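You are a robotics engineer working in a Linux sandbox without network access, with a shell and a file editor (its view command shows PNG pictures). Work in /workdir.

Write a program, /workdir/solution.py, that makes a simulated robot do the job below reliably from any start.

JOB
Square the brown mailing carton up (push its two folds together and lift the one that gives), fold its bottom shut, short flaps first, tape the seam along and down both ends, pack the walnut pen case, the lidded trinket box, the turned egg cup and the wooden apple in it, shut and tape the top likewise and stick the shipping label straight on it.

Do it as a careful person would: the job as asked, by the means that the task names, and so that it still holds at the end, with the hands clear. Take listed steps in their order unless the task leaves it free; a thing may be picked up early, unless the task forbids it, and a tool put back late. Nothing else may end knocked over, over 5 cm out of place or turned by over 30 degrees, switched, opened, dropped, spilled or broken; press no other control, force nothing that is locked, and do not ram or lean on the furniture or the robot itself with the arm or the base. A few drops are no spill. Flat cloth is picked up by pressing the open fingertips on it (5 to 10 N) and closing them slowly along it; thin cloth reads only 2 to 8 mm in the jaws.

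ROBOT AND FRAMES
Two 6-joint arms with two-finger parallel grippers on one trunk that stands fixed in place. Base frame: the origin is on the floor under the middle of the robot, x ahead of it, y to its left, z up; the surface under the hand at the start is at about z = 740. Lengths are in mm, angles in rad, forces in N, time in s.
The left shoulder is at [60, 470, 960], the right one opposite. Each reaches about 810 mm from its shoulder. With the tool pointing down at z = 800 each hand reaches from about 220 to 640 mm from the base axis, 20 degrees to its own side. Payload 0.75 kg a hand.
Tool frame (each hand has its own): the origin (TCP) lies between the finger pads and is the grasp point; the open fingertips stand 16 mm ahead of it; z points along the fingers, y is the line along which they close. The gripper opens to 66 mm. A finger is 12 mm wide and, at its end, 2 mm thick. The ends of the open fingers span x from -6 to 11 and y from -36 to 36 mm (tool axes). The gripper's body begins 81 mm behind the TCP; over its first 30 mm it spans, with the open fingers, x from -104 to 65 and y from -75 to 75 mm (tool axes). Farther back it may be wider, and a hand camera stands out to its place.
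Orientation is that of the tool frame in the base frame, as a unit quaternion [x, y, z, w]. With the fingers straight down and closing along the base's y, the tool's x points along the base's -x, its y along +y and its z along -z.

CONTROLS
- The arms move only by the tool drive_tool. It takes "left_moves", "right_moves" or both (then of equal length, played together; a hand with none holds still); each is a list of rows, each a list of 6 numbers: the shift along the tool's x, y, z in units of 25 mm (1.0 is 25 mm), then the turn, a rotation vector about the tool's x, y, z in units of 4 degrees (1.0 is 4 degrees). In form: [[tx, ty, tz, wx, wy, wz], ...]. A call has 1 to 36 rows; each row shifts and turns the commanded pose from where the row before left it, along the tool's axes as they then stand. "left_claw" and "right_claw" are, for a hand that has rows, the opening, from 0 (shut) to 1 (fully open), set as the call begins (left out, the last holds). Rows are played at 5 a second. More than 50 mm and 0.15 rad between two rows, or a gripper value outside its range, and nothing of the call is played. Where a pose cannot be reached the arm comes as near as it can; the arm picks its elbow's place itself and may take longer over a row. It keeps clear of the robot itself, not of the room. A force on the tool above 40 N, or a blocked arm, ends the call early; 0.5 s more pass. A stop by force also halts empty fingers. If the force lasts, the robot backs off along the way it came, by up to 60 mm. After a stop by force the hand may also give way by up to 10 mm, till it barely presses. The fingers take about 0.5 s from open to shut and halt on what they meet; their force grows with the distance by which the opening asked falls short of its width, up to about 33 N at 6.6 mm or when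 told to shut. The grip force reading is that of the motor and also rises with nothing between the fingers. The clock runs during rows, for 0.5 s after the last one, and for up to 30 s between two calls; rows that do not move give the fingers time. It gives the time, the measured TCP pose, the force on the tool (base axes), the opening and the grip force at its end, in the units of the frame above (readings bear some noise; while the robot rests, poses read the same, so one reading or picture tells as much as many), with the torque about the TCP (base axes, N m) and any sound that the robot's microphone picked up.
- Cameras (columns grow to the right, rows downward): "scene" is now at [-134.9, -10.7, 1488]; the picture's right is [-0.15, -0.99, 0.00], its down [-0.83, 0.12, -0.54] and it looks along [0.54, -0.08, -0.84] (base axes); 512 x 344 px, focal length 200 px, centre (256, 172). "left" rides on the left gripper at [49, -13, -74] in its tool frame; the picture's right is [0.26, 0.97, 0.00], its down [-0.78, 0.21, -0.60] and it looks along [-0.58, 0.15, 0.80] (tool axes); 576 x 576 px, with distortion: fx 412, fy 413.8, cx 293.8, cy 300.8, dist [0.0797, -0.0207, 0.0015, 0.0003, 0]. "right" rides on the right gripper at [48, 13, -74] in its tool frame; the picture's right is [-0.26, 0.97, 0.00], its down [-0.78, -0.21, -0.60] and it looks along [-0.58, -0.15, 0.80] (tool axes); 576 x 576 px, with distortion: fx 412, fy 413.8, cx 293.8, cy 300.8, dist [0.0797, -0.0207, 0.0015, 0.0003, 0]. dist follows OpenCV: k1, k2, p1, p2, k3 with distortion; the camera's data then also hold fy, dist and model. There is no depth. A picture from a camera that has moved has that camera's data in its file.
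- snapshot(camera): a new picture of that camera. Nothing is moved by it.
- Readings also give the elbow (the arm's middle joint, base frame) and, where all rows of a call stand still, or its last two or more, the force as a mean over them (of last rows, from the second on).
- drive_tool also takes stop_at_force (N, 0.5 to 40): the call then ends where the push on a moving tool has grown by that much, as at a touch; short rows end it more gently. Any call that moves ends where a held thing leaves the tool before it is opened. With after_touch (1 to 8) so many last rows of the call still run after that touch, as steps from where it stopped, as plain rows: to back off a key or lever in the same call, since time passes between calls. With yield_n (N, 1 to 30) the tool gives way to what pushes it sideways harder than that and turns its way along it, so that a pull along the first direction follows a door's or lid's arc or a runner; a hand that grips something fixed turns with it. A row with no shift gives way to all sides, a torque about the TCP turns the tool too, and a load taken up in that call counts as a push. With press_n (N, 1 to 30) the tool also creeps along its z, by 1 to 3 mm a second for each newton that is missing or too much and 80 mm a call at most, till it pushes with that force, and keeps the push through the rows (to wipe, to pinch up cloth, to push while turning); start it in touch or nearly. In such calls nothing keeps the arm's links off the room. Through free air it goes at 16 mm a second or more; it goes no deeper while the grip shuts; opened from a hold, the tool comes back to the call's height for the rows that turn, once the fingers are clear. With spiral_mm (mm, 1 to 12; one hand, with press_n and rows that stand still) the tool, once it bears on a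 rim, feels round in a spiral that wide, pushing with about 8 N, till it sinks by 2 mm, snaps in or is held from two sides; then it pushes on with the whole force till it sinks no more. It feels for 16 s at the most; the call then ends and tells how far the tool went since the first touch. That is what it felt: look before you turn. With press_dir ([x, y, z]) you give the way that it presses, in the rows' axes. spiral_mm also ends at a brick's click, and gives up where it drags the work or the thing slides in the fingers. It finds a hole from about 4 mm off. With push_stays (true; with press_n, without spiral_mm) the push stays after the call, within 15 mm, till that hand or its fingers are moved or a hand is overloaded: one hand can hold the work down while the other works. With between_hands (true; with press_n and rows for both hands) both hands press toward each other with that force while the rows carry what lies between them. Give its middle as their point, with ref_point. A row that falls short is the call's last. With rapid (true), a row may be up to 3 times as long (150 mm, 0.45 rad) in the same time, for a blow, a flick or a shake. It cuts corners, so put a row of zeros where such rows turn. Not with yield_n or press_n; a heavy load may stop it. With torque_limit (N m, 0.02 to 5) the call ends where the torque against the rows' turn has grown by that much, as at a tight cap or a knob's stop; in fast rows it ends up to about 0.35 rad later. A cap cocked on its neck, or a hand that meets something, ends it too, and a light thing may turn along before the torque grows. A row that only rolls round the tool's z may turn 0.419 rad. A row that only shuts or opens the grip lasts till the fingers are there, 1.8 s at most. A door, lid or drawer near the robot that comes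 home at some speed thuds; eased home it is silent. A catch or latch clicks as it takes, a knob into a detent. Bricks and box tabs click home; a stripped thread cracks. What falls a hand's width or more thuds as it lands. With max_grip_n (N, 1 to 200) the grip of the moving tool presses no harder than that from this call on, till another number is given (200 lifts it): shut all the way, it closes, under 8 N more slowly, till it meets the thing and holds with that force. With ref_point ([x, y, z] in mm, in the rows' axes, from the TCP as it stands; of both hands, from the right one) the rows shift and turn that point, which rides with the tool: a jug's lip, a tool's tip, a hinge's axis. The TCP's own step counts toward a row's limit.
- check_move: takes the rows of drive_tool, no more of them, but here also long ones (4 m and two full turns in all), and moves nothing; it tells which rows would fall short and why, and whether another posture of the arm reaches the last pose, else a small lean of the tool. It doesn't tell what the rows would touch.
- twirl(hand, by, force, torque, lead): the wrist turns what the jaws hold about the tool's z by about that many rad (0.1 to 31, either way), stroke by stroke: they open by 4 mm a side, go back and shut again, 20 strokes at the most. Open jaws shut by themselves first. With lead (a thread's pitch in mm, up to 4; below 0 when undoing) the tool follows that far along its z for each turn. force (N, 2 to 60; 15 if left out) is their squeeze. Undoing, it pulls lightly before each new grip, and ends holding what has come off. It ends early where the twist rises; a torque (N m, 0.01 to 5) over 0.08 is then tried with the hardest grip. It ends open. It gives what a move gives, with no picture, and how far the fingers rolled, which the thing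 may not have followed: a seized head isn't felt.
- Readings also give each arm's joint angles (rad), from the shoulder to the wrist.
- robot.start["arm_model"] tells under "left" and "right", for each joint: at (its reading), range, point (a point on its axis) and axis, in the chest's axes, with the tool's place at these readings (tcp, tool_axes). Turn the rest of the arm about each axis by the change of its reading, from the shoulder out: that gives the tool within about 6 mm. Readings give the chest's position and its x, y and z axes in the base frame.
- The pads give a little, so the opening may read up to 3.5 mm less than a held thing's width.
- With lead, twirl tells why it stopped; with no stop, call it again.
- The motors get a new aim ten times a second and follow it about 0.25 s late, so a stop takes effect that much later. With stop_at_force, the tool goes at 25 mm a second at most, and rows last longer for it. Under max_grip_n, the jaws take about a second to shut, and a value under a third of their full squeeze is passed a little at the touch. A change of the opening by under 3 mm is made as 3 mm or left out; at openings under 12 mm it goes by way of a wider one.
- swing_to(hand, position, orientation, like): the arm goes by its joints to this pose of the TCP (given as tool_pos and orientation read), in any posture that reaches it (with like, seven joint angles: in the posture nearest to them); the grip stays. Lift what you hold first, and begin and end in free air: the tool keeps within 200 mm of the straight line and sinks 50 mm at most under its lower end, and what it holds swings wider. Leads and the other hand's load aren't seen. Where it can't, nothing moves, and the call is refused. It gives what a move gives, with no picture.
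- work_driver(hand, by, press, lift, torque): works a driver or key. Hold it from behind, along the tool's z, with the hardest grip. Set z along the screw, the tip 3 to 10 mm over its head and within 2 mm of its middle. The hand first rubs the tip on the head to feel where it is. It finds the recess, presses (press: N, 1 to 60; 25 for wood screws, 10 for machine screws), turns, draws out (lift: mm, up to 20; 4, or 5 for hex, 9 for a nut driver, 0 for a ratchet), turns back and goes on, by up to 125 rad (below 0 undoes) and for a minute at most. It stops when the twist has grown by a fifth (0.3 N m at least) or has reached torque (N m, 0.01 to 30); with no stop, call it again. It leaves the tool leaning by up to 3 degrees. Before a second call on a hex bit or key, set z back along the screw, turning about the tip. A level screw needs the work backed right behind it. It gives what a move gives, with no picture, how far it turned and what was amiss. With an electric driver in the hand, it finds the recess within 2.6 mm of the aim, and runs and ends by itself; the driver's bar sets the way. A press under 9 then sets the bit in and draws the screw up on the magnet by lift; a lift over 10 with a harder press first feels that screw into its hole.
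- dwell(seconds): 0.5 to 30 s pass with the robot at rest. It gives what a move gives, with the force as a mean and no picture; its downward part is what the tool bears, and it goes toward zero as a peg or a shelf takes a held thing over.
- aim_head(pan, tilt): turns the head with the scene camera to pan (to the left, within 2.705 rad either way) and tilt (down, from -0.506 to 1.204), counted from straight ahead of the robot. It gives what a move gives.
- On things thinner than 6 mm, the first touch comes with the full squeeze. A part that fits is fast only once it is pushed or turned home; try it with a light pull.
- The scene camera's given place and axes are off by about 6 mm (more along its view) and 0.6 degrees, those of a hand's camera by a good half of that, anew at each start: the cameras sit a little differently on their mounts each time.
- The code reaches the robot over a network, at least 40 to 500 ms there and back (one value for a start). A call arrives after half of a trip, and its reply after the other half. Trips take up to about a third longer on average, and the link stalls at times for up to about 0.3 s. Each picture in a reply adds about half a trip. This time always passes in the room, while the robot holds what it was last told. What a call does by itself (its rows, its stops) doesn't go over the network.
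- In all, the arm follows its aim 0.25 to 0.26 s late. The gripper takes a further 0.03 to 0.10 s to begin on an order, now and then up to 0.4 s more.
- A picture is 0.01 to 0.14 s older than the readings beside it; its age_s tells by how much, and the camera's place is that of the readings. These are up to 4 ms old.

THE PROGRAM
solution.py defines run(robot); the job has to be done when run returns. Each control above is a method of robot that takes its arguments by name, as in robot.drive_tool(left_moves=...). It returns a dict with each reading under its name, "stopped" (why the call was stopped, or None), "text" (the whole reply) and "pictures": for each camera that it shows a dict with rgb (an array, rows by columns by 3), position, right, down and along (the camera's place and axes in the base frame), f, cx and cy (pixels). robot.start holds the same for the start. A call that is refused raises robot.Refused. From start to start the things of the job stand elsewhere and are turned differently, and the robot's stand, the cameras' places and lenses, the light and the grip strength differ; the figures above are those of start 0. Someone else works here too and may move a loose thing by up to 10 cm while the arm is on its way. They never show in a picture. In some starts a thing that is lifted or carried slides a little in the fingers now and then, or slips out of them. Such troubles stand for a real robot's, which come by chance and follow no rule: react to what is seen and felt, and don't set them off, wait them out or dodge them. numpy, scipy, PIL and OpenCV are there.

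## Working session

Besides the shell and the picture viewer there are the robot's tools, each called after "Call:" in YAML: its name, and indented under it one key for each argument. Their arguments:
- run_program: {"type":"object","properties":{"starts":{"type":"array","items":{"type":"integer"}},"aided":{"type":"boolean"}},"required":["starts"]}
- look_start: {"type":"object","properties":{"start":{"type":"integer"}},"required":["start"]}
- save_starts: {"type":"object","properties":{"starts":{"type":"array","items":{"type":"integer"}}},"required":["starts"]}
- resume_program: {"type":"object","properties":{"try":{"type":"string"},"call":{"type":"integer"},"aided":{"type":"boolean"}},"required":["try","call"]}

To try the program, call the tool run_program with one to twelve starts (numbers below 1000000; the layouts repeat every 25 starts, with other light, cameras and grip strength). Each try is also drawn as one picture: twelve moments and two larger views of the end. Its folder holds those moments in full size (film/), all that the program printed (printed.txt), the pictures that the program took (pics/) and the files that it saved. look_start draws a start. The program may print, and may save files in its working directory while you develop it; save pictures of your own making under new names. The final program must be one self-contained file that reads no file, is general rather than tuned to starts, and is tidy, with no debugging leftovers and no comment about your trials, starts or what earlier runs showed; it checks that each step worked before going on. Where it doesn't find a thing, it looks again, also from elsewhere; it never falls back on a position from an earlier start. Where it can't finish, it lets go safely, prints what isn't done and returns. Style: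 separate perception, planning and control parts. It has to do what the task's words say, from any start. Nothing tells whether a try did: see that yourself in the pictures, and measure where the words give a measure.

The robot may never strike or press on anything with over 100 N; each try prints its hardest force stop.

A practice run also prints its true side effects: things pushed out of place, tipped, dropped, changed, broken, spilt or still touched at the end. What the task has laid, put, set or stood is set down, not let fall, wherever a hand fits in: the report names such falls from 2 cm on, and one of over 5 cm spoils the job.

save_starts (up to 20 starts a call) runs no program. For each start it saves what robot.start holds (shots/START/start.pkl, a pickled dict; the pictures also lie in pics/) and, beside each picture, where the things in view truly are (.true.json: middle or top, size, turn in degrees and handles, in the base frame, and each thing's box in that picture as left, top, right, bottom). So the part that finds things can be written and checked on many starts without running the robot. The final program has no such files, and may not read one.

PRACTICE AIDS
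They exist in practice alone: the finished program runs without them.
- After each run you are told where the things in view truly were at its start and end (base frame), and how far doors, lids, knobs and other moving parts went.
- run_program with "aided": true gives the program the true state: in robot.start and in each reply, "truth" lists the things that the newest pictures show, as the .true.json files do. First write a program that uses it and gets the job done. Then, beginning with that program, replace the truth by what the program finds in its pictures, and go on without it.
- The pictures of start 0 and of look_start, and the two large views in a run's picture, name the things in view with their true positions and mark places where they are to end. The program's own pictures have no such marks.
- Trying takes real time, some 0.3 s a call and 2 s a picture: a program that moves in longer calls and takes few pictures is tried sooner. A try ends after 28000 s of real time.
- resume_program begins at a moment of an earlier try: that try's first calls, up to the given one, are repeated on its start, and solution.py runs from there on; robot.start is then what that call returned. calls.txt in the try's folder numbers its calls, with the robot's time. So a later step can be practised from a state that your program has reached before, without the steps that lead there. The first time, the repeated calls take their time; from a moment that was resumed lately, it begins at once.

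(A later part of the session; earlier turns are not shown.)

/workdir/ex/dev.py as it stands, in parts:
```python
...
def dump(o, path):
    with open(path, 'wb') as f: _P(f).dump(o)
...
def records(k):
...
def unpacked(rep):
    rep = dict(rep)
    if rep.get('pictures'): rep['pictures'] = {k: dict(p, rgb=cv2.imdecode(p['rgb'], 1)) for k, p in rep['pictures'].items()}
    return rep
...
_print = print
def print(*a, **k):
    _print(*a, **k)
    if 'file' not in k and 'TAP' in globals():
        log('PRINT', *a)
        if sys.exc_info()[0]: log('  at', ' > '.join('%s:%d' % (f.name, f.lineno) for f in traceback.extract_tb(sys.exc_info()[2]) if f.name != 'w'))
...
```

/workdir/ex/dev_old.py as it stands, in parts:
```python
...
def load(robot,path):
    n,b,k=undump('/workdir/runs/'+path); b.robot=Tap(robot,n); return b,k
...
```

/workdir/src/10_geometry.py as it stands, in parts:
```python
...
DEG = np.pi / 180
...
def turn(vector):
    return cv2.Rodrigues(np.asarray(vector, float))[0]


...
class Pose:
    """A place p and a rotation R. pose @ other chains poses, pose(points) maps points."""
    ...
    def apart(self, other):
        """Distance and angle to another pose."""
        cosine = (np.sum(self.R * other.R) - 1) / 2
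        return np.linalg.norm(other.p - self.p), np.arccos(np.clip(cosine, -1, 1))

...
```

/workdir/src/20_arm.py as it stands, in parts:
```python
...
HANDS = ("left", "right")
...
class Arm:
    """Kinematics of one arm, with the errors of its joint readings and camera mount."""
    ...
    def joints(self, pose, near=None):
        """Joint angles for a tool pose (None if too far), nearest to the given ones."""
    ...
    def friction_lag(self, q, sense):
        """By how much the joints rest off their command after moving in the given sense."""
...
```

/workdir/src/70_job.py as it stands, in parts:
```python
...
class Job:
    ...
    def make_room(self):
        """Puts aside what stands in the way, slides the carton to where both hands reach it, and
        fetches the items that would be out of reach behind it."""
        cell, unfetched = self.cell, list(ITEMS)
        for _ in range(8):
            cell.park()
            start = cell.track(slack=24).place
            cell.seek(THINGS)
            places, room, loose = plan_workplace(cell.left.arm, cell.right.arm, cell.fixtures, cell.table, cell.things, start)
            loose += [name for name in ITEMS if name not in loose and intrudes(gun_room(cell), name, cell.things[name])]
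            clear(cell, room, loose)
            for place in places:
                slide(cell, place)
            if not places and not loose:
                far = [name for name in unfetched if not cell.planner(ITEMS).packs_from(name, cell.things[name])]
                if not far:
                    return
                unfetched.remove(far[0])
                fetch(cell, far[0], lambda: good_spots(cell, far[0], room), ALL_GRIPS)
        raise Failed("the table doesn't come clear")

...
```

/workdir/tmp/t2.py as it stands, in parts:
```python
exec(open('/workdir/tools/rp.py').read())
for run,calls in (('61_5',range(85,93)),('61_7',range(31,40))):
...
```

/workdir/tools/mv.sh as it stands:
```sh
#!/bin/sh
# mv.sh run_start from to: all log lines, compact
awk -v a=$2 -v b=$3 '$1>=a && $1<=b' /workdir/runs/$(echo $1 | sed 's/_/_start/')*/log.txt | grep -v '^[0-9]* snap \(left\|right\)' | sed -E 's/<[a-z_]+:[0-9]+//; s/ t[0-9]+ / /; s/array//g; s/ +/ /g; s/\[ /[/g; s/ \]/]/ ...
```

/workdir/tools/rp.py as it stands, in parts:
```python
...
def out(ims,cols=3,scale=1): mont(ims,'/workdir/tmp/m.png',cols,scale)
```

```bash
cd /workdir && tools/mv.sh 066_4 150 171 | cut -c1-170; echo; tools/mv.sh 066_10 108 139 | grep -v SIGHT | cut -c1-170
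```

```text
151 TRACK track_lean:2347 [416 -219 745] yaw -89 lean 2 [0 0 0 0] err [2 -1 -0] spread 0 yaw -0 0s
151 WAY stop the left fold room 24 cost 0 left
151 WAY lift the right fold room 12 cost 0 right
152 begin:1961| l [384 -26 823] lag [-0 0 -1] F [-3 4 1] gap 0
153 begin:1961| r [406 -405 824] lag [0 -3 2] F [0 0 1] gap 65
154 snap scene bbf=0 btf=0 bw=178 fbf=0 ftf=0 lbf=0 ltf=0 lw=2
156 TRACK open_out:2360 [414 -218 745] yaw -89 lean 2 [0 0 0 0] err [-0 0 -0] spread 0 yaw -0 0s
156 WAY stop the left fold room 24 cost 0 left
156 WAY lift the right fold room 14 cost 0 right
157 begin:1961| l [382 -24 823] lag [-1 -0 -0] F [4 -4 -1] gap 0
158 begin:1961| r [405 -403 823] lag [0 -3 4] F [2 0 0] gap 65
159 open_out:2370| l [380 -23 765] lag [-0 -1 2] F [-2 3 0] gap 0| r [405 -402 768] lag [0 -4 2] F [1 0 2] gap 65
160 open_out:2371| l [383 -26 755] lag [-2 1 -0] F [-2 4 2] gap 0| r [405 -402 757] lag [1 -4 1] F [-2 -2 9] gap 65
161 open_out:2372| l [383 -30 754] lag [-3 -0 -0] F [-3 4 2] gap 0| r [405 -402 757] lag [1 0 0] F [-8 -6 17] gap 65
162 settle:1884| r [406 -400 757] lag [-0 -1 -0] F [-11 -4 14] gap 64
163 settle:1884| r [407 -398 757] lag [-1 -3 0] F [-2 -2 2] gap 65
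164 settle:1884| r [405 -398 757] lag [0 -3 -0] F [3 0 0] gap 65
165 settle:1884| r [406 -399 757] lag [-0 -2 0] F [-6 0 8] gap 65
166 open_out:2374| l [382 -32 754] lag [-2 1 -0] F [-2 4 8] push [-0 -0 -8] gap 0
167 raise_fold:2367| l [382 -32 754] lag [-2 1 -0] F [1 4 7] push [0 -4 -8] gap 0| r [406 -399 757] lag [-0 0 0] F [-7 -9 13] push [-0 6 -0] gap 64
168 raise_fold:2367| l [382 -32 755] lag [-2 1 -0] F [2 10 8] push [0 -10 -8] gap 0| r [407 -399 757] lag [-1 0 0] F [-4 -15 9] push [-0 13 -0] gap 65
169 raise_fold:2367| l [382 -32 755] lag [-2 1 -0] F [0 12 12] push [0 -10 -8] gap 0| r [409 -398 767] lag [-3 0 1] F [1 -16 -2] push [-0 13 -0] gap 65
170 raise_fold:2367| l [382 -31 755] lag [-2 1 -0] F [0 20 15] push [0 -21 -8] gap 0| r [411 -397 770] lag [-4 -0 -0] F [2 -26 0] push [-0 24 -1] gap 65
171 STOP stopped in row 1 (right hand): the arm was blocked; the commanded pose is now the measured one
171 raise_fold:2367| l [382 -31 755] lag [0 0 0] F [0 2 0] gap 0| r [411 -396 770] lag [0 0 0] F [1 0 0] gap 65
171 PRINT Trouble with the step 'square the carton up': the move was stopped (stopped in row 1 (right hand): the arm was blocked; the commanded pose is now the measured o
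171 at attempt:2769 > <lambda>:2707 > square_up:2419 > open_out:2379 > raise_fold:2367 > move:1840 > follow:1799
171 PRINT failed at call 171
171 PRINT ended at call 171

108 snap scene 
110 TRACK track_lean:2347 [390 -180 745] yaw -83 lean 2 [0 0 0 0] err [0 -0 -0] spread 0 yaw 0 0s
110 WAY stop the left fold room 24 cost 0 left
110 WAY lift the right fold room 15 cost 0 right
111 begin:1961| l [336 14 812] lag [-0 -6 10] F [1 0 1] gap 0
112 begin:1961| r [404 -369 826] lag [-1 0 1] F [0 0 1] gap 66
113 snap scene bbf=0 btf=0 bw=178 fbf=0 ftf=0 lbf=0 ltf=0 lw=2
115 TRACK open_out:2360 [389 -178 745] yaw -83 lean 2 [0 0 0 0] err [-0 0 -0] spread 1 yaw 0 0s
115 WAY stop the left fold room 24 cost 0 left
115 WAY lift the right fold room 16 cost 0 right
116 begin:1961| l [335 15 811] lag [-0 -5 11] F [2 -3 -3] gap 0
117 begin:1961| r [401 -367 824] lag [0 0 3] F [2 -1 -1] gap 66
118 open_out:2370| l [334 17 757] lag [1 -7 10] F [-1 2 2] gap 0| r [402 -366 771] lag [-0 -1 0] F [0 -1 1] gap 66
119 open_out:2371| l [336 13 753] lag [-1 -4 1] F [-6 11 16] gap 0| r [401 -366 758] lag [0 -1 1] F [-1 0 2] gap 66
120 open_out:2372| l [339 10 753] lag [-3 -6 1] F [-9 13 17] gap 0| r [402 -365 757] lag [-0 3 -0] F [-8 -4 8] gap 65
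121 settle:1884| r [404 -362 757] lag [-3 0 -0] F [-5 -4 8] gap 66
122 settle:1884| r [403 -360 757] lag [-1 -1 -0] F [2 0 -1] gap 66
123 settle:1884| r [401 -359 758] lag [0 -2 -0] F [2 1 -2] gap 66
124 settle:1884| r [401 -360 757] lag [-0 -1 -0] F [-5 0 4] gap 65
125 open_out:2374| l [340 8 753] lag [-4 -4 1] F [-5 11 20] push [-0 -0 -8] gap 0
126 raise_fold:2367| l [340 8 754] lag [-4 -4 0] F [-5 15 22] push [0 -4 -8] gap 0| r [401 -358 757] lag [-0 -1 -0] F [0 -6 5] push [-0 6 -0] gap 66
127 raise_fold:2367| l [340 8 753] lag [-4 -4 1] F [-5 18 21] push [1 -10 -8] gap 0| r [401 -352 757] lag [0 -6 -0] F [1 -11 4] push [-1 12 -0] gap 66
128 raise_fold:2367| l [340 8 753] lag [-4 -4 1] F [-5 17 19] push [1 -10 -8] gap 0| r [402 -352 769] lag [-1 -6 -0] F [2 -9 -3] push [-1 12 -0] gap 66
129 raise_fold:2367| l [340 7 753] lag [-4 -4 1] F [-6 28 23] push [2 -20 -8] gap 0| r [402 -352 771] lag [-1 -6 -2] F [4 -23 -1] push [-2 23 -1] gap 66
130 raise_fold:2367| l [340 7 753] lag [-4 -3 1] F [-4 18 22] push [1 -12 -8] gap 0| r [403 -351 787] lag [-2 -4 -1] F [4 -14 -3] push [-1 15 -1] gap 66
131 raise_fold:2367| l [340 7 753] lag [-4 -3 1] F [-4 13 18] push [0 -6 -8] gap 0| r [402 -345 819] lag [-3 3 -0] F [3 -12 -2] push [-0 7 -1] gap 66
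132 raise_fold:2367| l [340 7 753] lag [-4 -3 1] F [-2 12 16] push [0 -6 -8] gap 0| r [399 -354 758] lag [1 -5 -0] F [0 -6 7] push [-0 7 -0] gap 66
133 open_out:2382| l [340 6 754] lag [-4 -3 0] F [-2 4 10] gap 0| r [400 -355 757] lag [0 -4 -0] F [0 0 8] gap 65
134 open_out:2383| l [336 16 813] lag [-0 -6 9] F [-1 0 -3] gap 0| r [404 -366 827] lag [-2 -1 -0] F [0 1 -2] gap 66
134 WAY stop the left fold room 24 cost 0 left
134 WAY lift the right fold room 16 cost 0 right
135 begin:1961| l [336 16 814] lag [-1 -6 8] F [0 0 -3] gap 0
136 begin:1961| r [404 -366 828] lag [-2 -1 -0] F [0 -1 -2] gap 66
137 snap scene bw=178 fbf=1 ftf=0 lbf=-0 ltf=0 lw=2 rbf=0 rtf=0 rw=2
139 TRACK FAILED open_out:2360
139 PRINT Trouble with the step 'square the carton up': the carton isn't as it should be.
139 at attempt:2769 > <lambda>:2707 > square_up:2419 > open_out:2360 > track:2097
139 PRINT failed at call 139
```

```bash
cd /workdir && cat tools/rp.py | head -60; cat src/20_arm.py
```

```text
"""offline replay: exec this, then replay(run, call[, frm]) -> JOB, VIEWS{n: view}, STATE{n: (things, carton)}. old=True uses the run's own code"""
import glob,os,sys,copy
os.makedirs('/workdir/tmp/rp',exist_ok=True); os.chdir('/workdir/tmp/rp'); sys.path.append('/workdir/tools'); from mont import mont
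SRC=os.environ.get('OLD')
exec(compile(open(glob.glob('/workdir/runs/%03d_*/solution.py'%int(SRC.split('_')[0]))[0]).read().split('\nDEV.update')[0] if SRC else ''.join(open(f).read() for f in sorted(glob.glob('/workdir/src/*.py'))+['/workdir/ex/dev.py']),'/workdir/solution.py','exec'))
VIEWS,STATE={},{}
def _v(r,t,e,*a): VIEWS[TAP.n]=r; STATE[TAP.n]=(dict(JOB.cell.things),copy.deepcopy(JOB.cell.carton),dict(TAP.T)) if 'JOB' in globals() else None
wrap_(Eyes,'view',_v)
class Dead:
    class Refused(Exception): pass
    def __getattr__(s,k): raise Ended
def replay(src,call,frm=None):
    DEV.update(src=src,call=call,frm=call if frm is None else frm); run(Dead())
def draw(view,solids=(),col=(0,255,0),im=None,hidden=True,crop=None,z=None):
    z=z or (1 if view.hand else 3)
    if im is None:
        im=(255*(view.rgb[...,::-1]/255.)**.7).astype(np.uint8).copy()
        if hidden: im[view.hidden>0,2]=np.minimum(im[view.hidden>0,2].astype(int)+40,255)
        im=cv2.resize(im,None,fx=z,fy=z,interpolation=cv2.INTER_CUBIC)
    for s in solids:
        if np.min((s-view.pose.p)@view.pose.R[:,2])>20: cv2.polylines(im,[cv2.convexHull((((view.project(thickened(s))+.5)*z-.5)*8).astype(np.int32))],True,col,1,cv2.LINE_AA,3)
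    return im
def around(im,view,p,r,z=None):
    z=z or (1 if view.hand else 3); u,v=(view.project(p)*z).astype(int); im=cv2.copyMakeBorder(im,r,r,r,r,0); return im[v:v+2*r,u:u+2*r]
def out(ims,cols=3,scale=1): mont(ims,'/workdir/tmp/m.png',cols,scale)
# ======================================================================================
# Arm model
# ======================================================================================

HANDS = ("left", "right")
JOINT_RANGE = np.array([[-3.054, 3.054], [-1.815, 1.221], [0.25, 2.85],
                        [-3.054, 3.054], [-1.832, 2.199], [-3.054, 3.054]])
JOINT_STIFFNESS = np.array([70.0, 450.0, 400.0, 60.0, 120.0, 14.0])    # N m / rad
UPPER_ARM = np.array([60.0, 0.0, 300.0])
FOREARM = 300.0
WRIST_TO_TCP = 199.7
FINGERTIP = 16.0
FULL_GAP = 66.0
FINGER = np.array([[x, y, z] for z, xs, ys in ((18, (-3, 11), (-2, 4)), (-20, (-15, 22), (0, 17)),
                                               (-50, (-28, 32), (2, 32))) for x in xs for y in ys], float)
TOOL_AXES = ry(np.pi / 2)
CAMERA_MOUNT = {"left": Pose([48.6, -13, -74.2], turn(np.array([-31.17, -23.98, 72.42]) * DEG)),
                "right": Pose([48.6, 13, -74.2], turn(np.array([-25.65, -33.32, 100.8]) * DEG))}


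def other_wrist(q):
    """The joint angles that give the same tool pose with the wrist bent the other way."""
    return np.array([*q[:3], wrap(q[3] + np.pi), -q[4], wrap(q[5] + np.pi)])


class Arm:
    """Kinematics of one arm, with the errors of its joint readings and camera mount."""

    def __init__(self, name):
        self.name = name
        self.side = 1.0 if name == "right" else -1.0
        self.shoulder = np.array([60.0, -470.0 * self.side, 960.0])
        self.errors = np.zeros(12)    # six joint offsets, then the camera's shift and turn

    @property
    def offsets(self):
        return self.errors[:6]

    @property
    def mount(self):
        nominal = CAMERA_MOUNT[self.name]
        return Pose(nominal.p + self.errors[6:9], turn(self.errors[9:]) @ nominal.R)

    def chain(self, q):
        """The tool's pose, and a point on and the direction of each joint's axis."""
        s = self.side
        waist = rz(s * q[0])
        elbow = self.shoulder + waist @ ry(q[1]) @ UPPER_ARM
        fore = waist @ ry(q[1] + q[2] - np.pi / 2)
        wrist = elbow + FOREARM * fore[:, 0]
        hand = fore @ rx(s * q[3]) @ ry(q[4])
        tool = Pose(wrist + WRIST_TO_TCP * hand[:, 0], hand @ rx(s * q[5]) @ TOOL_AXES)
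        points = np.array([self.shoulder, self.shoulder, elbow, wrist, wrist, wrist])
        directions = np.array([s * Z, waist[:, 1], waist[:, 1], s * fore[:, 0], hand[:, 1],
                               s * hand[:, 0]])
        return tool, points, directions

    def tool(self, q):
        return self.chain(q)[0]

    def joints(self, pose, near=None):
        """Joint angles for a tool pose (None if too far), nearest to the given ones."""
        s = self.side
        wrist = pose.p - WRIST_TO_TCP * pose.R[:, 2] - self.shoulder
        out, upper = np.hypot(wrist[0], wrist[1]), np.linalg.norm(UPPER_ARM)
        cosine = (wrist @ wrist - upper ** 2 - FOREARM ** 2) / (2 * upper * FOREARM)
        if abs(cosine) > 1:
            return None
        bend, crook = np.arccos(cosine), np.arctan2(UPPER_ARM[0], UPPER_ARM[2])
        waist = np.arctan2(wrist[1], wrist[0])
        lift = (np.arctan2(out, wrist[2]) - crook
                - np.arctan2(FOREARM * np.sin(bend), upper + FOREARM * cosine))
        M = (rz(waist) @ ry(lift + bend + crook - np.pi / 2)).T @ pose.R @ TOOL_AXES.T
        q = np.array([s * waist, lift, bend + crook, s * np.arctan2(M[1, 0], -M[2, 0]),
                      np.arccos(np.clip(M[0, 0], -1, 1)), s * np.arctan2(M[0, 1], M[0, 2])])
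        return q if near is None else min(q, other_wrist(q), key=lambda q: np.abs(q - near)[3:].sum())

    def may_reach(self, point):
        return np.linalg.norm(point - self.shoulder) < 800

    def spare(self, q):
        """How far the joints are from their limits and from the stretched arm."""
        if q is None:
            return -1.0
        motor = q - self.offsets
        return min(np.min(motor - JOINT_RANGE[:, 0]), np.min(JOINT_RANGE[:, 1] - motor),
                   (motor[2] - 0.35) / 2)

    def torques(self, q, force, point):
        """Joint torques (N m) that go with a force at a point."""
        _, points, directions = self.chain(q)
        return np.sum(np.cross(point - points, force) * directions, axis=1) / 1000

    def stiffness(self, q, point):
        """The matrix that gives the force (N) that shifts a point on the tool (mm)."""
        _, points, directions = self.chain(q)
        J = np.cross(directions, point - points)
        return np.linalg.inv(J.T @ (J / JOINT_STIFFNESS[:, None]) / 1000)

    def friction_lag(self, q, sense):
        """By how much the joints rest off their command after moving in the given sense."""
        tool, points, _ = self.chain(q)
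        outward = rz(self.side * q[0])[:, 0]
        reach = (np.array([points[2], points[3], tool.p]) - self.shoulder) @ outward / 1000
        load = reach @ [8.3, 8.9, 3.6]
        middle = np.array([0, 0.07 * load, 0.0, 0, 0.1, 0])
        half = np.array([0.15, 0.25 + 0.08 * abs(load), 0.48, 0.25, 0.2, 0.15])
        return (middle - half * sense) * DEG
```

```bash
cd /workdir && cat > tools/sent.py <<'E'
"""commanded-vs-read distances for every drive_tool call of runs: exec after rp.py"""
def sents(run):
    R=records(run); out=[]
    def rd(rep,h): return Pose(rep[h+'_tool_pos'],Rotation.from_quat(rep[h+'_orientation']).as_matrix())
    S={h:rd(R[0][2],h) for h in HANDS}; last=R[0][2]
    for n in sorted(R):
        k,a,rep=R[n]
        if isinstance(rep,str) or 'left_tool_pos' not in rep: continue
        if k=='swing_to': S[a['hand']]=Pose(a['position'],Rotation.from_quat(a['orientation']).as_matrix())
        if k=='drive_tool':
            for h in HANDS:
                rows=a.get(h+'_moves')
                if not rows: continue
                s0=S[h]; seq=[]
                for r in rows:
                    S[h]=S[h]@Pose(np.array(r[:3])*25,turn(np.array(r[3:])*4*DEG)); seq.append(S[h])
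                out.append(dict(n=n,h=h,first=seq[0],sent=S[h],before=rd(last,h),read=rd(rep,h),stop=rep['stopped'],text=rep['text'],q=np.delete(rep[h+'_joint angles'],2),F=np.array(rep[h+'_force']),rows=len(rows),seq=seq))
            if rep['stopped']:
                for h in HANDS: S[h]=rd(rep,h)
        last=rep
    return out
E
cat > tmp/a.py <<'E'
exec(open('/workdir/tools/rp.py').read()); exec(open('/workdir/tools/sent.py').read())
for d in sorted(glob.glob('/workdir/runs/06[16]_start*'))+sorted(glob.glob('/workdir/runs/06[2345]_start*')):
    run=os.path.basename(d).replace('_start','_')
    try: O=sents(run)
    except Exception as e: continue
    for o in O:
        dd,aa=o['sent'].apart(o['read']); d1,a1=o['first'].apart(o['before'])
        if o['stop'] and 'blocked' in o['stop']: _print(run,o['n'],o['h'],'BLOCKED first row vs before %.1f %.1f'%(d1,a1/DEG),o['stop'][:30],o['rows'])
        elif dd>48 and not o['stop']: _print(run,o['n'],o['h'],'%.1f %.1f first %.1f'%(dd,aa/DEG,d1),o['F'],o['rows'])
E
python3 tmp/a.py
```

```text
061_11 175 left BLOCKED first row vs before 12.0 1.4 stopped in row 5 (right hand): 5
061_11 175 right BLOCKED first row vs before 38.8 3.7 stopped in row 5 (right hand): 5
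061_11 206 right 63.3 6.3 first 39.6 [ 10.9 -22.1  -0.7] 5
061_11 230 left BLOCKED first row vs before 6.2 0.8 stopped in row 5 (right hand): 5
061_11 230 right BLOCKED first row vs before 41.7 4.3 stopped in row 5 (right hand): 5
061_5 89 right 48.3 6.9 first 48.4 [ 1.7 -1.  -1.6] 1
061_5 90 right 52.2 7.6 first 52.3 [ 1.7  0.4 -1.1] 1
061_5 91 right 52.7 7.4 first 53.3 [ 0.3  1.1 -1.1] 1
061_5 92 right 72.2 7.4 first 55.1 [-0.4  0.2 -0.4] 6
061_5 93 right 72.2 7.3 first 72.2 [ 0.2  1.3 -0.3] 4
061_5 94 right 67.0 6.9 first 54.5 [ 0.3  0.6 -2.2] 5
061_5 95 right 79.6 6.5 first 67.7 [-2.2  0.   0.3] 36
061_5 96 right 81.6 6.6 first 78.7 [-1.5 -0.9  0.6] 18
061_5 97 right 86.0 7.6 first 93.3 [ 0.3 -0.5  1.2] 8
061_5 98 right 86.0 7.4 first 86.8 [-0.1  0.5  1.3] 4
061_5 99 right 74.5 6.5 first 82.0 [ 3.8  1.4 -1. ] 2
061_5 100 right 74.3 6.4 first 75.4 [ 3.4  2.2 -1.5] 2
061_5 101 right 74.0 6.5 first 75.3 [ 3.   1.5 -1.3] 1
061_5 102 right 74.1 6.4 first 74.0 [ 3.2  1.7 -1. ] 1
061_5 103 right 74.2 6.4 first 74.1 [ 2.5  2.6 -0.8] 1
061_5 104 right 70.7 6.1 first 72.6 [ 0.6  0.2 -1.2] 4
061_5 105 right 69.9 6.3 first 60.2 [ 0.3  0.6 -2.5] 6
061_5 106 right 67.4 6.7 first 64.5 [ 1.3 -0.2 -1.7] 17
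061_5 111 right 85.2 7.0 first 86.8 [0.  0.6 1.5] 17
061_5 112 right 85.3 7.1 first 92.6 [0.2 0.  1.7] 8
061_5 113 right 84.7 7.2 first 86.0 [-1.2 -0.6  0.8] 4
061_5 114 right 75.3 6.3 first 81.5 [ 3.1  1.7 -1.3] 2
061_5 115 right 74.1 6.4 first 76.2 [ 3.   2.4 -1.1] 2
061_5 116 right 73.7 6.2 first 75.1 [ 2.7  1.5 -2.3] 1
061_5 117 right 73.7 6.3 first 73.7 [ 2.7  1.5 -1.8] 1
061_5 118 right 73.8 6.3 first 73.7 [ 2.5  1.7 -1.3] 1
061_5 119 right 71.2 6.3 first 72.1 [ 0.7  0.1 -1.5] 4
061_5 120 right 70.2 6.6 first 60.6 [ 0.6  0.1 -1.5] 6
061_5 121 right 66.6 6.6 first 65.0 [ 0.2  0.3 -2.2] 17
061_5 126 right 83.2 7.0 first 86.1 [ 0.3 -0.8  1.2] 17
061_5 127 right 85.5 7.3 first 90.6 [1.  1.4 2. ] 8
061_5 128 right 83.4 6.9 first 86.2 [-0.4 -0.9  0.8] 4
061_5 129 right 75.0 6.4 first 79.5 [ 2.9  2.  -0.8] 2
061_5 130 right 74.1 6.6 first 76.3 [ 3.3  1.8 -0.6] 2
061_5 131 right 73.7 6.4 first 75.2 [ 2.8  1.8 -2.2] 1
061_5 132 right 73.6 6.4 first 73.7 [ 2.9  1.  -0.5] 1
061_5 133 right 73.6 6.4 first 73.6 [ 2.4  1.2 -0.9] 1
061_5 134 right 71.5 6.4 first 71.9 [ 1.9  0.3 -1.8] 4
061_5 135 right 69.7 6.6 first 60.9 [ 1.   0.1 -2.5] 6
061_5 136 right 67.0 6.6 first 64.4 [ 0.  -0.4 -1.1] 17
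061_5 141 right 83.8 6.7 first 86.3 [1.  0.1 1.8] 17
061_5 142 right 84.8 7.5 first 91.1 [0.9 0.5 1.2] 8
061_5 143 right 84.0 7.2 first 85.5 [1.2 0.3 1.1] 4
061_5 144 right 73.4 6.2 first 80.7 [ 2.7  1.6 -2.1] 2
061_5 145 right 73.1 6.4 first 74.4 [ 2.7  1.7 -0.6] 2
061_5 146 right 72.1 6.2 first 74.2 [ 3.3  2.6 -2.3] 1
061_5 147 right 72.2 6.2 first 72.1 [ 2.9  2.5 -1.3] 1
061_5 148 right 72.1 6.2 first 72.2 [ 2.4  2.  -0.9] 1
061_5 149 right 70.7 6.5 first 70.4 [ 1.8  0.7 -1.1] 4
061_5 150 right 69.1 6.6 first 60.1 [ 0.8 -0.1 -2.9] 6
061_5 151 right 69.5 6.4 first 69.1 [ 0.9 -0.1 -2.4] 3
061_5 152 right 69.7 6.5 first 69.5 [ 1.   0.1 -2.3] 4
061_5 153 right 67.7 6.5 first 59.4 [ 1.1  0.7 -2.4] 8
061_5 154 right 66.2 6.5 first 63.6 [ 0.6 -0.7 -1.6] 15
061_5 159 right 82.7 6.8 first 85.6 [0.8 0.4 0.7] 17
061_5 160 right 83.5 7.0 first 90.1 [ 0.3 -0.1  0.4] 8
061_5 161 right 84.4 7.2 first 84.2 [ 0.7 -0.1  0.7] 4
061_5 162 right 73.7 6.5 first 80.9 [ 2.7  1.3 -1.9] 2
061_5 163 right 73.1 6.4 first 74.7 [ 3.5  1.6 -0.7] 2
061_5 164 right 73.0 6.4 first 74.2 [ 3.5  1.3 -1.4] 1
061_5 165 right 72.7 6.4 first 73.0 [ 3.9  1.3 -0.8] 1
061_5 166 right 72.7 6.4 first 72.7 [ 2.2  1.4 -1. ] 1
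061_5 167 right 69.1 6.1 first 71.0 [ 0.8  0.  -1.8] 4
061_5 168 right 68.0 6.5 first 58.5 [-0.2 -0.8 -3.1] 6
061_5 169 right 66.4 6.6 first 62.8 [ 1.  -0.3 -1.7] 17
061_5 174 right 82.7 6.9 first 85.8 [0.6 0.  1.1] 17
061_5 175 right 84.0 7.1 first 90.0 [-0.4  0.2  2. ] 8
061_5 176 right 82.6 7.2 first 84.8 [-0.1  0.1  1.5] 4
061_5 177 right 72.5 6.2 first 79.3 [ 2.2  2.  -1.5] 2
061_5 178 right 72.2 6.4 first 73.5 [ 3.2  2.9 -1.1] 2
061_5 179 right 72.1 6.2 first 73.3 [ 2.7  2.1 -0.8] 1
061_5 180 right 72.1 6.1 first 72.1 [ 3.5  1.8 -1.6] 1
061_5 181 right 72.1 6.1 first 72.1 [ 2.6  1.5 -2.4] 1
061_5 182 right 69.0 6.2 first 70.4 [ 0.2  0.1 -1.1] 4
061_5 183 right 68.3 6.1 first 58.4 [ 0.8  0.3 -1.9] 6
061_5 184 right 65.9 6.4 first 63.0 [ 1.   1.6 -1.1] 17
061_5 189 right 82.5 6.9 first 85.1 [-0.3 -0.4  1.5] 17
061_5 190 right 83.0 6.9 first 89.9 [-0.6  0.   1.8] 8
061_5 191 right 82.4 7.1 first 83.7 [0.9 0.3 0.9] 4
061_5 192 right 73.3 6.6 first 79.1 [ 3.   1.8 -1.4] 2
061_5 193 right 72.2 6.3 first 74.4 [ 1.9  1.3 -0.9] 2
061_5 194 right 71.3 6.2 first 73.3 [ 2.3  2.1 -1. ] 1
061_5 195 right 71.6 6.2 first 71.3 [ 3.8  1.4 -1.1] 1
061_5 196 right 71.6 6.3 first 71.6 [ 2.3  2.4 -1.2] 1
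061_5 197 right 67.9 6.2 first 70.0 [ 0.3 -0.1 -2.4] 4
061_5 198 right 68.2 6.2 first 57.4 [ 0.3  0.6 -2.3] 6
061_5 199 right 65.9 6.3 first 62.9 [ 0.1 -0.2 -1.2] 17
061_5 204 right 82.2 6.7 first 85.0 [0.1 0.6 1.3] 17
061_5 205 right 83.1 7.1 first 89.5 [0.1 0.2 2. ] 8
061_5 206 right 82.9 7.4 first 83.8 [ 0.8 -0.2  2.6] 4
061_5 207 right 72.4 6.6 first 79.5 [ 2.2  2.1 -1.5] 2
061_5 208 right 71.7 6.3 first 73.4 [ 3.   2.4 -1.3] 2
061_5 209 right 70.8 6.2 first 72.8 [ 2.9  2.1 -1.9] 1
061_5 210 right 70.8 6.4 first 70.7 [ 3.2  2.8 -2.6] 1
061_5 211 right 70.8 6.4 first 70.8 [ 2.6  1.6 -1.3] 1
061_5 212 right 67.5 6.2 first 69.1 [ 0.8  0.2 -0.8] 4
061_5 213 right 67.2 6.3 first 56.9 [ 0.5  0.3 -2.5] 6
061_6 137 left 56.8 3.9 first 33.7 [ 1.1 22.5 11.5] 5
061_7 32 right 104.8 143.6 first 4.2 [ 4.5 -3.7  2. ] 36
061_7 33 right 194.0 131.7 first 107.9 [ 6.  -3.   0.6] 14
061_7 35 right 131.2 132.5 first 188.4 [-1.4 -0.8 -0.8] 6
061_7 37 right 474.2 171.9 first 135.0 [-0.4  1.9 -0.1] 21
061_7 39 right 254.6 148.0 first 468.6 [-1.8 -2.7 -1.1] 31
061_7 48 right 377.5 101.2 first 255.8 [-0.5 -0.9  2.1] 22
061_7 49 right 372.3 107.3 first 372.9 [-0.5 -1.6  1. ] 1
061_7 50 right 372.3 107.3 first 372.3 [-0.2 -0.8  1.3] 1
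061_7 51 right 372.3 107.3 first 372.3 [-0.4 -0.5  1.9] 1
061_7 52 right 372.3 107.3 first 372.3 [ 0.4 -1.   0.3] 1
061_7 54 right 397.6 149.6 first 370.2 [-1.6 -5.2 -4.4] 22
061_7 56 right 303.4 110.5 first 398.4 [-0.3  4.6  2. ] 22
061_7 57 right 302.4 117.0 first 302.4 [-0.7  3.   2.2] 1
061_7 58 right 302.5 117.0 first 302.4 [-0.4  4.4  3.3] 1
061_7 59 right 302.4 117.0 first 302.5 [-0.6  3.5  3. ] 1
061_7 60 right 302.5 117.0 first 302.4 [-1.   2.9  2.5] 1
061_7 62 right 502.7 169.2 first 301.6 [-0.1 -6.7 -2.2] 22
061_7 68 right 264.8 117.8 first 505.2 [-2.   5.8  5.7] 22
061_7 69 right 271.4 124.2 first 271.4 [0.2 1.2 4.7] 1
061_7 70 right 271.3 124.2 first 271.4 [-1.3 -0.3  5.1] 1
061_7 71 right 271.3 124.2 first 271.3 [-0.1  0.3  5.6] 1
061_7 72 right 271.3 124.2 first 271.3 [-0.8 -0.8  6.3] 1
061_7 74 right 580.4 172.2 first 272.3 [ 1.2 -6.8 -0.8] 22
061_7 76 right 294.2 123.7 first 584.3 [-2.7  6.4  6.4] 22
061_7 77 right 296.3 126.2 first 306.7 [-3.5 -6.3 11.4] 1
061_7 78 right 294.5 125.3 first 296.3 [-3.3 -5.8  8.7] 1
061_7 79 right 294.4 125.3 first 294.5 [-2.7 -5.6  8.9] 1
061_7 80 right 294.2 125.3 first 294.4 [-3.1 -5.5  8.8] 1
061_7 82 right 643.6 163.6 first 296.8 [ 2.4 -6.3  0.1] 22
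061_7 84 right 325.5 121.4 first 647.8 [-2.7  8.5 10.4] 22
061_7 85 right 349.8 129.1 first 349.8 [ 0.1 -0.1  9.7] 1
061_7 86 right 351.7 129.5 first 351.7 [ 0.8 -0.4 10.9] 1
061_7 87 right 353.2 129.7 first 353.2 [-0.3 -0.3  9.7] 1
061_7 88 right 353.2 129.6 first 353.2 [-0.7 -1.   9.5] 1
061_7 90 right 679.0 153.4 first 355.2 [ 3.9 -5.7  0.2] 22
061_7 96 right 366.5 116.5 first 683.9 [ 2.2 -5.6  0.4] 22
061_7 97 right 386.5 123.4 first 386.4 [ 1.5 -4.3  1.4] 1
061_7 98 right 395.2 126.2 first 395.2 [ 1.6 -5.3  0.6] 1
061_7 99 right 396.1 126.5 first 396.1 [ 2.  -4.3  0.1] 1
061_7 100 right 396.1 126.5 first 396.1 [ 1.7 -4.4  1.1] 1
061_7 102 right 351.4 127.3 first 393.3 [-1.1  4.4 -2.4] 3
061_7 103 right 275.1 127.0 first 349.3 [-0.9  5.8 -2.1] 3
061_7 104 right 284.0 129.1 first 288.1 [-6.1  1.1  9.3] 1
061_7 105 right 282.5 128.6 first 284.0 [-4.7  0.1  7. ] 1
061_7 106 right 282.4 128.4 first 282.5 [-4.1  0.6  7.7] 1
061_7 107 right 282.3 128.4 first 282.4 [-4.  -0.2  6.9] 1
061_7 108 right 269.9 128.5 first 283.8 [-7.8  2.5 10.6] 5
061_7 109 right 268.3 128.5 first 275.1 [-5.   2.1  8.9] 1
061_7 110 right 266.8 128.2 first 268.3 [-4.7  3.7  8.5] 1
061_7 111 right 266.6 128.2 first 266.8 [-5.5  2.4  8.3] 1
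061_7 112 right 266.6 128.2 first 266.6 [-6.2  2.5  8.8] 1
061_7 113 right 265.9 128.2 first 266.6 [-5.   2.1  9.5] 4
061_8 151 right 52.4 5.7 first 31.9 [ 10.2 -22.4  -1.7] 5
066_0 192 left 53.5 4.2 first 35.9 [-1.4 19.4  9.5] 5
066_0 192 right 49.9 4.9 first 30.8 [  2.  -22.9  -1.1] 5
066_4 170 left 55.6 4.3 first 36.6 [-0.3 20.2 14.7] 5
066_4 171 left BLOCKED first row vs before 55.6 4.3 stopped in row 1 (right hand): 6
066_4 171 right BLOCKED first row vs before 44.1 4.4 stopped in row 1 (right hand): 6
066_6 177 left 53.3 4.2 first 33.8 [-1.3 21.1  9.1] 5
066_6 238 right 53.3 5.7 first 52.4 [  5.4 -12.1  19.5] 2
066_6 239 right 60.5 6.5 first 59.5 [  6.7 -11.8  24. ] 2
066_6 240 right 65.3 6.9 first 64.6 [  7.7 -11.9  25.9] 2
066_6 241 right 69.3 7.4 first 69.0 [  6.2 -14.1  30.1] 2
066_6 242 right 73.8 7.7 first 73.0 [  2.1 -18.1  34.8] 2
```

```bash
cd /workdir && cat > tmp/a.py <<'E'
exec(open('/workdir/tools/rp.py').read()); exec(open('/workdir/tools/sent.py').read())
for run,ns in (('066_4',(170,171)),('066_0',(192,193)),('061_11',(175,206,207,230)),('066_6',(177,178,242)),('061_8',(151,152))):
    O=sents(run); R=records(run)
    for o in O:
        if o['n'] in ns:
            n=o['n']; A=Arm(o['h']); q0=A.joints(o['before'],o['q']); 
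            prev=[p for p in O if p['h']==o['h'] and p['n']<n][-1]
            _print(run,n,o['h'][0],'dt %.1f rows %d'%(R[n][2]['time']-R[n-1][2]['time'],o['rows']),'B' if o['stop'] else ' ','row1-before',(A.joints(o['first'],o['q'])-q0)/DEG,'end',(A.joints(o['sent'],o['q'])-o['q'])/DEG,'step %.1f'%prev['sent'].apart(o['first'])[0], 'moved %.1f'%o['read'].apart(o['before'])[0])
_print(records('066_4')[171][2]['text'][:400])
E
python3 tmp/a.py
```

```text
066_4 170 l dt 1.7 rows 5   row1-before [ 3.4  0.2  0.1  1.5 -0.6 -0.1] end [ 5.1 -0.  -0.1  2.5 -1.1 -0.7] step 5.9 moved 0.1
066_4 170 r dt 1.7 rows 5   row1-before [ 4.9 -1.7 -0.1 -1.1  0.5  2.6] end [ 7.4 -1.4 -0.1  0.   0.7  2.9] step 4.3 moved 3.1
066_4 171 l dt 0.9 rows 6 B row1-before [ 5.1  0.1 -0.2  2.4 -0.9 -0.7] end [ 3.5  0.1  0.2  2.1 -0.8 -0.8] step 0.6 moved 0.1
066_4 171 r dt 0.9 rows 6 B row1-before [ 7.  -1.8 -0.1 -0.3  1.   3.1] end [ 4.3 -3.8  0.   1.2  3.2  1.8] step 3.3 moved 1.5
066_0 192 l dt 1.7 rows 5   row1-before [ 3.1  0.2  0.3  1.2 -0.7 -0.6] end [ 4.8 -0.2  0.2  1.6 -1.1 -0.4] step 6.2 moved 0.3
066_0 192 r dt 1.7 rows 5   row1-before [ 4.4 -0.6 -0.1  0.9 -0.2  0.7] end [ 7.  -0.5  0.1  2.  -0.   0.7] step 4.9 moved 1.8
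066_0 193 l dt 1.9 rows 6   row1-before [ 4.7 -0.   0.2  1.8 -1.1 -0.6] end [ 3.3  0.   0.4  1.1 -0.8 -0.4] step 0.7 moved 0.2
066_0 193 r dt 1.9 rows 6   row1-before [ 6.7 -0.8 -0.   1.8  0.4  0.9] end [ 4.4 -0.5  0.   1.9  0.1  0.5] step 3.7 moved 16.0
061_11 175 l dt 2.3 rows 5 B row1-before [ 0.8  0.4 -0.   1.1 -1.4  0. ] end [ 1.1  0.1 -0.3  1.4 -1.9 -0.2] step 2.2 moved 0.6
061_11 175 r dt 2.3 rows 5 B row1-before [ 4.6 -1.   1.1  1.3  0.6  0.3] end [ 7.5 -0.7  1.6  2.5  0.7  0.3] step 6.1 moved 3.3
061_11 206 l dt 1.8 rows 5   row1-before [ 0.7  0.3 -0.  -0.1 -0.9  0.4] end [ 1.   0.1 -0.4  0.1 -1.4  0.4] step 2.2 moved 0.2
061_11 206 r dt 1.8 rows 5   row1-before [ 4.6 -0.6  0.5  1.8  0.9 -0.1] end [ 7.4 -0.5  0.9  2.8  1.1 -0. ] step 6.2 moved 1.5
061_11 207 l dt 2.1 rows 6   row1-before [ 0.9  0.2 -0.5  0.3 -1.2  0.3] end [ 0.7  0.5 -0.7  0.  -0.   0.4] step 1.4 moved 0.2
061_11 207 r dt 2.1 rows 6   row1-before [ 7.  -0.7  0.8  2.7  1.4  0. ] end [ 4.4 -0.6  0.4  2.5  0.6  0.3] step 4.3 moved 18.5
061_11 230 l dt 2.0 rows 5 B row1-before [ 0.5  0.3 -0.  -0.  -1.1  0.4] end [ 0.9 -0.  -0.4  0.3 -2.3  0.3] step 2.9 moved 0.3
061_11 230 r dt 2.0 rows 5 B row1-before [ 4.8 -0.6  0.7  1.8  0.8 -0.2] end [ 8.7 -0.2  1.1  3.3  1.3 -0. ] step 8.4 moved 1.8
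066_6 177 l dt 1.7 rows 5   row1-before [ 3.1  0.5 -0.5  1.1 -0.2 -0.4] end [ 4.9  0.3 -0.5  1.8 -0.8 -0.3] step 5.9 moved 0.2
066_6 177 r dt 1.7 rows 5   row1-before [ 4.3 -0.6 -0.3  0.3  0.4  1.1] end [ 6.6 -0.5 -0.1  1.8  0.2  0.4] step 4.2 moved 1.4
066_6 178 l dt 1.9 rows 6   row1-before [ 5.   0.3 -0.6  1.7 -0.7 -0.3] end [ 3.3  0.4 -0.2  0.8 -0.6  0.4] step 0.6 moved 0.2
066_6 178 r dt 1.9 rows 6   row1-before [ 6.3 -0.8 -0.3  1.5  0.6  0.7] end [ 4.2 -0.9 -0.1  1.8  0.3  0.2] step 3.6 moved 14.3
066_6 242 l dt 1.1 rows 2   row1-before [ 2.4  2.2  0.8  2.  -0.  -2.1] end [ 2.3  2.1  0.9  2.  -0.3 -1.9] step 6.6 moved 2.9
066_6 242 r dt 1.1 rows 2   row1-before [6.7 5.1 0.  0.8 0.2 1.9] end [ 5.7  5.   0.5  3.1 -0.2  0.4] step 4.7 moved 3.7
061_8 151 l dt 2.0 rows 5   row1-before [ 0.4  0.4 -0.3  1.6 -1.1 -1.3] end [ 1.1  0.  -0.7  1.3 -1.8 -0.7] step 2.4 moved 0.1
061_8 151 r dt 2.0 rows 5   row1-before [ 4.3 -1.1  1.2  0.8  0.4  0.3] end [ 7.  -0.7  1.3  2.2  0.4 -0. ] step 5.2 moved 2.6
061_8 152 l dt 2.1 rows 6   row1-before [ 1.   0.2 -0.7  1.3 -1.7 -0.8] end [ 0.5  0.3 -0.3  1.1 -1.1 -0.5] step 1.5 moved 0.2
061_8 152 r dt 2.1 rows 6   row1-before [ 6.7 -1.1  1.3  1.8  0.7  0.4] end [ 4.3 -1.2  0.6  2.   0.7 -0.5] step 3.8 moved 12.9
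time: 326.7
left_tool_pos: [375.1, -35.3, 755.3]
left_orientation: [0.027, 0.967, -0.255, 0.007]
left_force: [0.1, 1.5, -0.3]
left_ft_torque: [0.01, 0.02, 0.01]
left_finger_gap: 0.0
left_finger_force: 25.9
left_joint angles: [0.911, 0.888, 0.0, 1.304, 0.56, 0.606, 0.445]
left_elbow: [226.2, 256.1, 1103.0]
right_tool_pos: [400.6, -397.9, 771.6]
right_orientation: [-0.699, 0.708, 0.079, 0.056]
right
```

```bash
cd /workdir && cat > tmp/a.py <<'E'
exec(open('/workdir/tools/rp.py').read()); exec(open('/workdir/tools/sent.py').read())
run='066_10'
O=sents(run); R=records(run)
for o in O:
    if o['h']=='left' and 40<o['n']<120:
        A=Arm(o['h']); _print(o['n'],o['rows'],o['q']/DEG,(A.joints(o['sent'],o['q'])-o['q'])/DEG, o['sent'].p-o['read'].p, o['F'], [l for l in o['text'].split('\n') if l and not l.startswith(('time', 'left_', 'right_', 'chest', 'head pan'))])
_print([ (n,R[n][0],R[n][1].get('hand')) for n in R if R[n][0]=='swing_to'])
E
python3 tmp/a.py | cut -c1-250
```

```text
111 18 [52.9 33.2 95.9 29.7 30.4 31.6] [ 0.2 -0.5  0.2  2.  -0.3 -1.3] [-2.4 -4.2  4.8] [ 1.1 -0.4  0.8] ["left joints allow a turn about the tool's z of: [3.491, -2.443]"]
116 3 [52.9 33.1 96.5 30.4 29.8 31.2] [ 0.3 -2.2  0.2  1.6  0.  -1. ] [-0.7 -6.6 19.9] [ 2.4 -3.3 -3.3] ["left joints allow a turn about the tool's z of: [3.491, -2.443]"]
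118 3 [52.9 39.9 96.7 38.  24.2 22.7] [ 0.3 -0.5 -0.1  3.  -0.3 -2.3] [-0.3 -7.5  7.4] [-1.1  1.8  1.6] ["left joints allow a turn about the tool's z of: [3.316, -2.618]", "right joints allow a turn about the tool's z of: [4.712, -1.222]"]
119 2 [52.7 40.7 96.4 41.3 23.2 18.8] [ 0.4  0.4 -0.6  2.1 -0.5 -1.1] [-0.7 -7.2  0.8] [-6.2 11.  16.2] ["left joints allow a turn about the tool's z of: [3.316, -2.618]", "right joints allow a turn about the tool's z of: [4.712, -1.222]"]
[]
```

```bash
cd /workdir && cat > tmp/a.py <<'E'
exec(open('/workdir/tools/rp.py').read()); exec(open('/workdir/tools/sent.py').read())
import pickle
D={}
for d in sorted(glob.glob('/workdir/runs/066_start*'))+sorted(glob.glob('/workdir/runs/06[5]_start*')):
    run=os.path.basename(d).replace('_start','_')
    O=sents(run); bad=set()
    for o in O:
        if 'out of reach' in o['text']: break
        if o['rows']<8 or o['stop'] or o['read'].p[2]<800 or np.abs(o['F']).max()>7: continue
        A=Arm(o['h']); q=o['q']; path=[]
        for P in o['seq'][::-1]:
            q=A.joints(P,q)
            if q is None: break
            path.append(q)
        if len(path)<8: continue
        path=np.array(path); e=(A.joints(o['read'],o['q'])-path[0])/DEG
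        s=np.zeros(6)
        for j in range(6):
            dd=(path[0,j]-path[:,j])/DEG
            k=np.argmax(np.abs(dd)>3) if (np.abs(dd)>3).any() else None
            if k is not None and np.all(np.diff(dd[:k+1])*np.sign(dd[k])>-0.02): s[j]=np.sign(dd[k])
        D.setdefault((run,o['h']),[]).append((o['q'],e,s,o['F'],o['n']))
pickle.dump(D,open('/workdir/tmp/fr.pkl','wb'))
E
python3 tmp/a.py; cat > tmp/b.py <<'E'
exec(open('/workdir/src/10_geometry.py').read()); exec(open('/workdir/src/20_arm.py').read())
import pickle
np.set_printoptions(precision=2,suppress=True,linewidth=200)
D=pickle.load(open('/workdir/tmp/fr.pkl','rb'))
for (run,h),L in D.items():
    A=Arm(h); out=[]
    for j in range(6):
        r=np.array([e[j]-A.friction_lag(q,s)[j]/DEG for q,e,s,F,n in L if s[j]]); sg=np.array([s[j] for q,e,s,F,n in L if s[j]])
        if len(r)<4: out.append('      -        '); continue
        c=np.linalg.lstsq(np.c_[np.ones(len(r)),-sg],r,rcond=None)[0]
        out.append('%5.2f %5.2f %3.2f'%(c[0],c[1],(r-c[0]+c[1]*sg).std()))
    print(run.ljust(6),h[0],'%2d'%len(L),'|'.join(out))
E
python3 tmp/b.py
```

```text
066_0  l 14 -0.28 -0.30 0.44|-0.22 -0.22 0.30| 0.12 -0.27 0.47| 0.34  0.14 0.46|-0.01 -0.00 0.19|-0.31 -0.02 0.50
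066_0  r 32 -0.08 -0.09 0.38| 0.02 -0.01 0.34|-0.23 -0.13 0.31| 0.33 -0.09 0.39| 0.31  0.01 0.31|-0.20  0.16 0.38
066_10 l 11  0.22  0.11 0.37| 0.54 -0.38 0.48| 0.38  0.13 0.30|-1.24 -0.10 0.48|-0.19  0.19 0.29| 0.51 -0.11 0.40
066_10 r 25 -0.21 -0.23 0.37| 0.01 -0.12 0.20| 0.07 -0.17 0.32| 0.07 -0.20 0.55| 0.03 -0.03 0.24|-0.28 -0.06 0.54
066_11 l  8  0.22  0.15 0.23| 0.52 -0.38 0.34| 0.06 -0.12 0.26|-0.83  0.13 0.48|-0.12 -0.08 0.21| 0.13 -0.19 0.39
066_11 r 12  0.02  0.08 0.32|-0.02 -0.07 0.15| 0.08 -0.06 0.16| 0.05 -0.19 0.47|-0.04 -0.07 0.16| 0.05  0.01 0.33
066_2  l 27 -0.06 -0.25 0.34|-0.07  0.03 0.33| 0.04  0.00 0.38| 0.06 -0.02 0.47| 0.21 -0.10 0.42|-0.13 -0.12 0.41
066_2  r 54 -0.17 -0.11 0.42| 0.16 -0.12 0.37| 0.13 -0.06 0.32| 0.18 -0.07 0.59| 0.03  0.02 0.27|-0.36 -0.05 0.71
066_4  l 15 -0.23 -0.29 0.37|-0.02 -0.20 0.36|-0.11 -0.42 0.65| 0.06 -0.27 0.41| 0.13  0.07 0.24|-0.11 -0.09 0.54
066_4  r 20 -0.44 -0.36 0.64| 0.04 -0.08 0.33| 0.20  0.03 0.72| 0.52 -0.20 0.70|-0.03 -0.09 0.45|-0.70  0.11 0.85
066_5  l 11 -0.20 -0.24 0.40|-0.22 -0.10 0.19| 0.11 -0.21 0.38| 0.12 -0.29 0.40| 0.08  0.01 0.19|-0.12  0.15 0.47
066_5  r  9 -0.17 -0.21 0.26| 0.11 -0.21 0.28| 0.08 -0.19 0.43|-0.08 -0.04 0.42| 0.01 -0.05 0.26|-0.11 -0.16 0.42
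066_6  l 17 -0.32 -0.27 0.46|-0.15 -0.23 0.26|-0.01 -0.20 0.48| 0.20 -0.15 0.44| 0.13  0.15 0.23|-0.23 -0.07 0.42
066_6  r 33 -0.23 -0.13 0.49|-0.24 -0.08 0.30| 0.36 -0.11 0.46|-0.01 -0.28 0.46|-0.05 -0.06 0.35|-0.35 -0.09 0.63
066_8  l 17 -0.17 -0.22 0.44|-0.23 -0.13 0.38|-0.16 -0.18 0.57| 0.29 -0.26 0.46| 0.15 -0.12 0.45|-0.17 -0.27 0.43
066_8  r 47 -0.06 -0.06 0.35| 0.27 -0.16 0.37|-0.22 -0.17 0.61| 0.12 -0.07 0.73| 0.14  0.10 0.39|-0.29 -0.20 0.78
065_0  l 11 -0.21 -0.26 0.32|-0.26 -0.17 0.29| 0.11 -0.29 0.39| 0.08 -0.13 0.48|-0.05  0.04 0.22|-0.13  0.06 0.45
065_0  r 25 -0.09 -0.35 0.39|-0.02 -0.03 0.23| 0.10  0.10 0.35| 0.46 -0.11 0.32| 0.08  0.06 0.22|-0.27 -0.14 0.36
```

```bash
cd /workdir && ls runs/066_start10/pics | tail -22 | tr '\n' ' '; python3 - <<'E'
import sys; sys.path.append('/workdir/tools')
exec(open('/workdir/tools/rp.py').read())
R=records('066_10')
ims=[]
for n in (113,114,115,137,138,139):
    p=list(unpacked(R[n][2])['pictures'].values())[0]['rgb'][...,::-1]
    if p.shape[1]==512: p=cv2.resize(p[90:290,156:356],(400,400),interpolation=cv2.INTER_CUBIC)
    else: p=cv2.resize(p,(400,400))
    ims.append(p.copy())
out(ims,3)
for t in R[137][2]['truth']:
    if 'carton' in t['name']: _print(t['name'][20:],t.get('centre'),t.get('yaw'))
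E
```

```text
162_left.json 162_left.png 163_right.json 163_right.png 174_scene.json 174_scene.png 175_left.json 175_left.png 176_right.json 176_right.png 179_scene.json 179_scene.png 180_left.json 180_left.png 181_right.json 181_right.png 205_scene.json 205_scene.png 206_left.json 206_left.png 207_right.json 207_right.png  [379.0, -89.0, 783.0] -83.0
 inside None -83.0
 left wall [375.0, -56.0, 796.0] None
 left bottom flap [294.0, -66.0, 796.0] None
 right wall [401.0, -260.0, 753.0] None
 front bottom flap [294.0, -100.0, 784.0] None
 left top flap [457.0, -46.0, 796.0] None
 right bottom flap [319.0, -271.0, 753.0] None
 back wall [397.0, -227.0, 765.0] None
 right top flap [483.0, -250.0, 752.0] None
 front top flap [465.0, -78.0, 783.0] None
```

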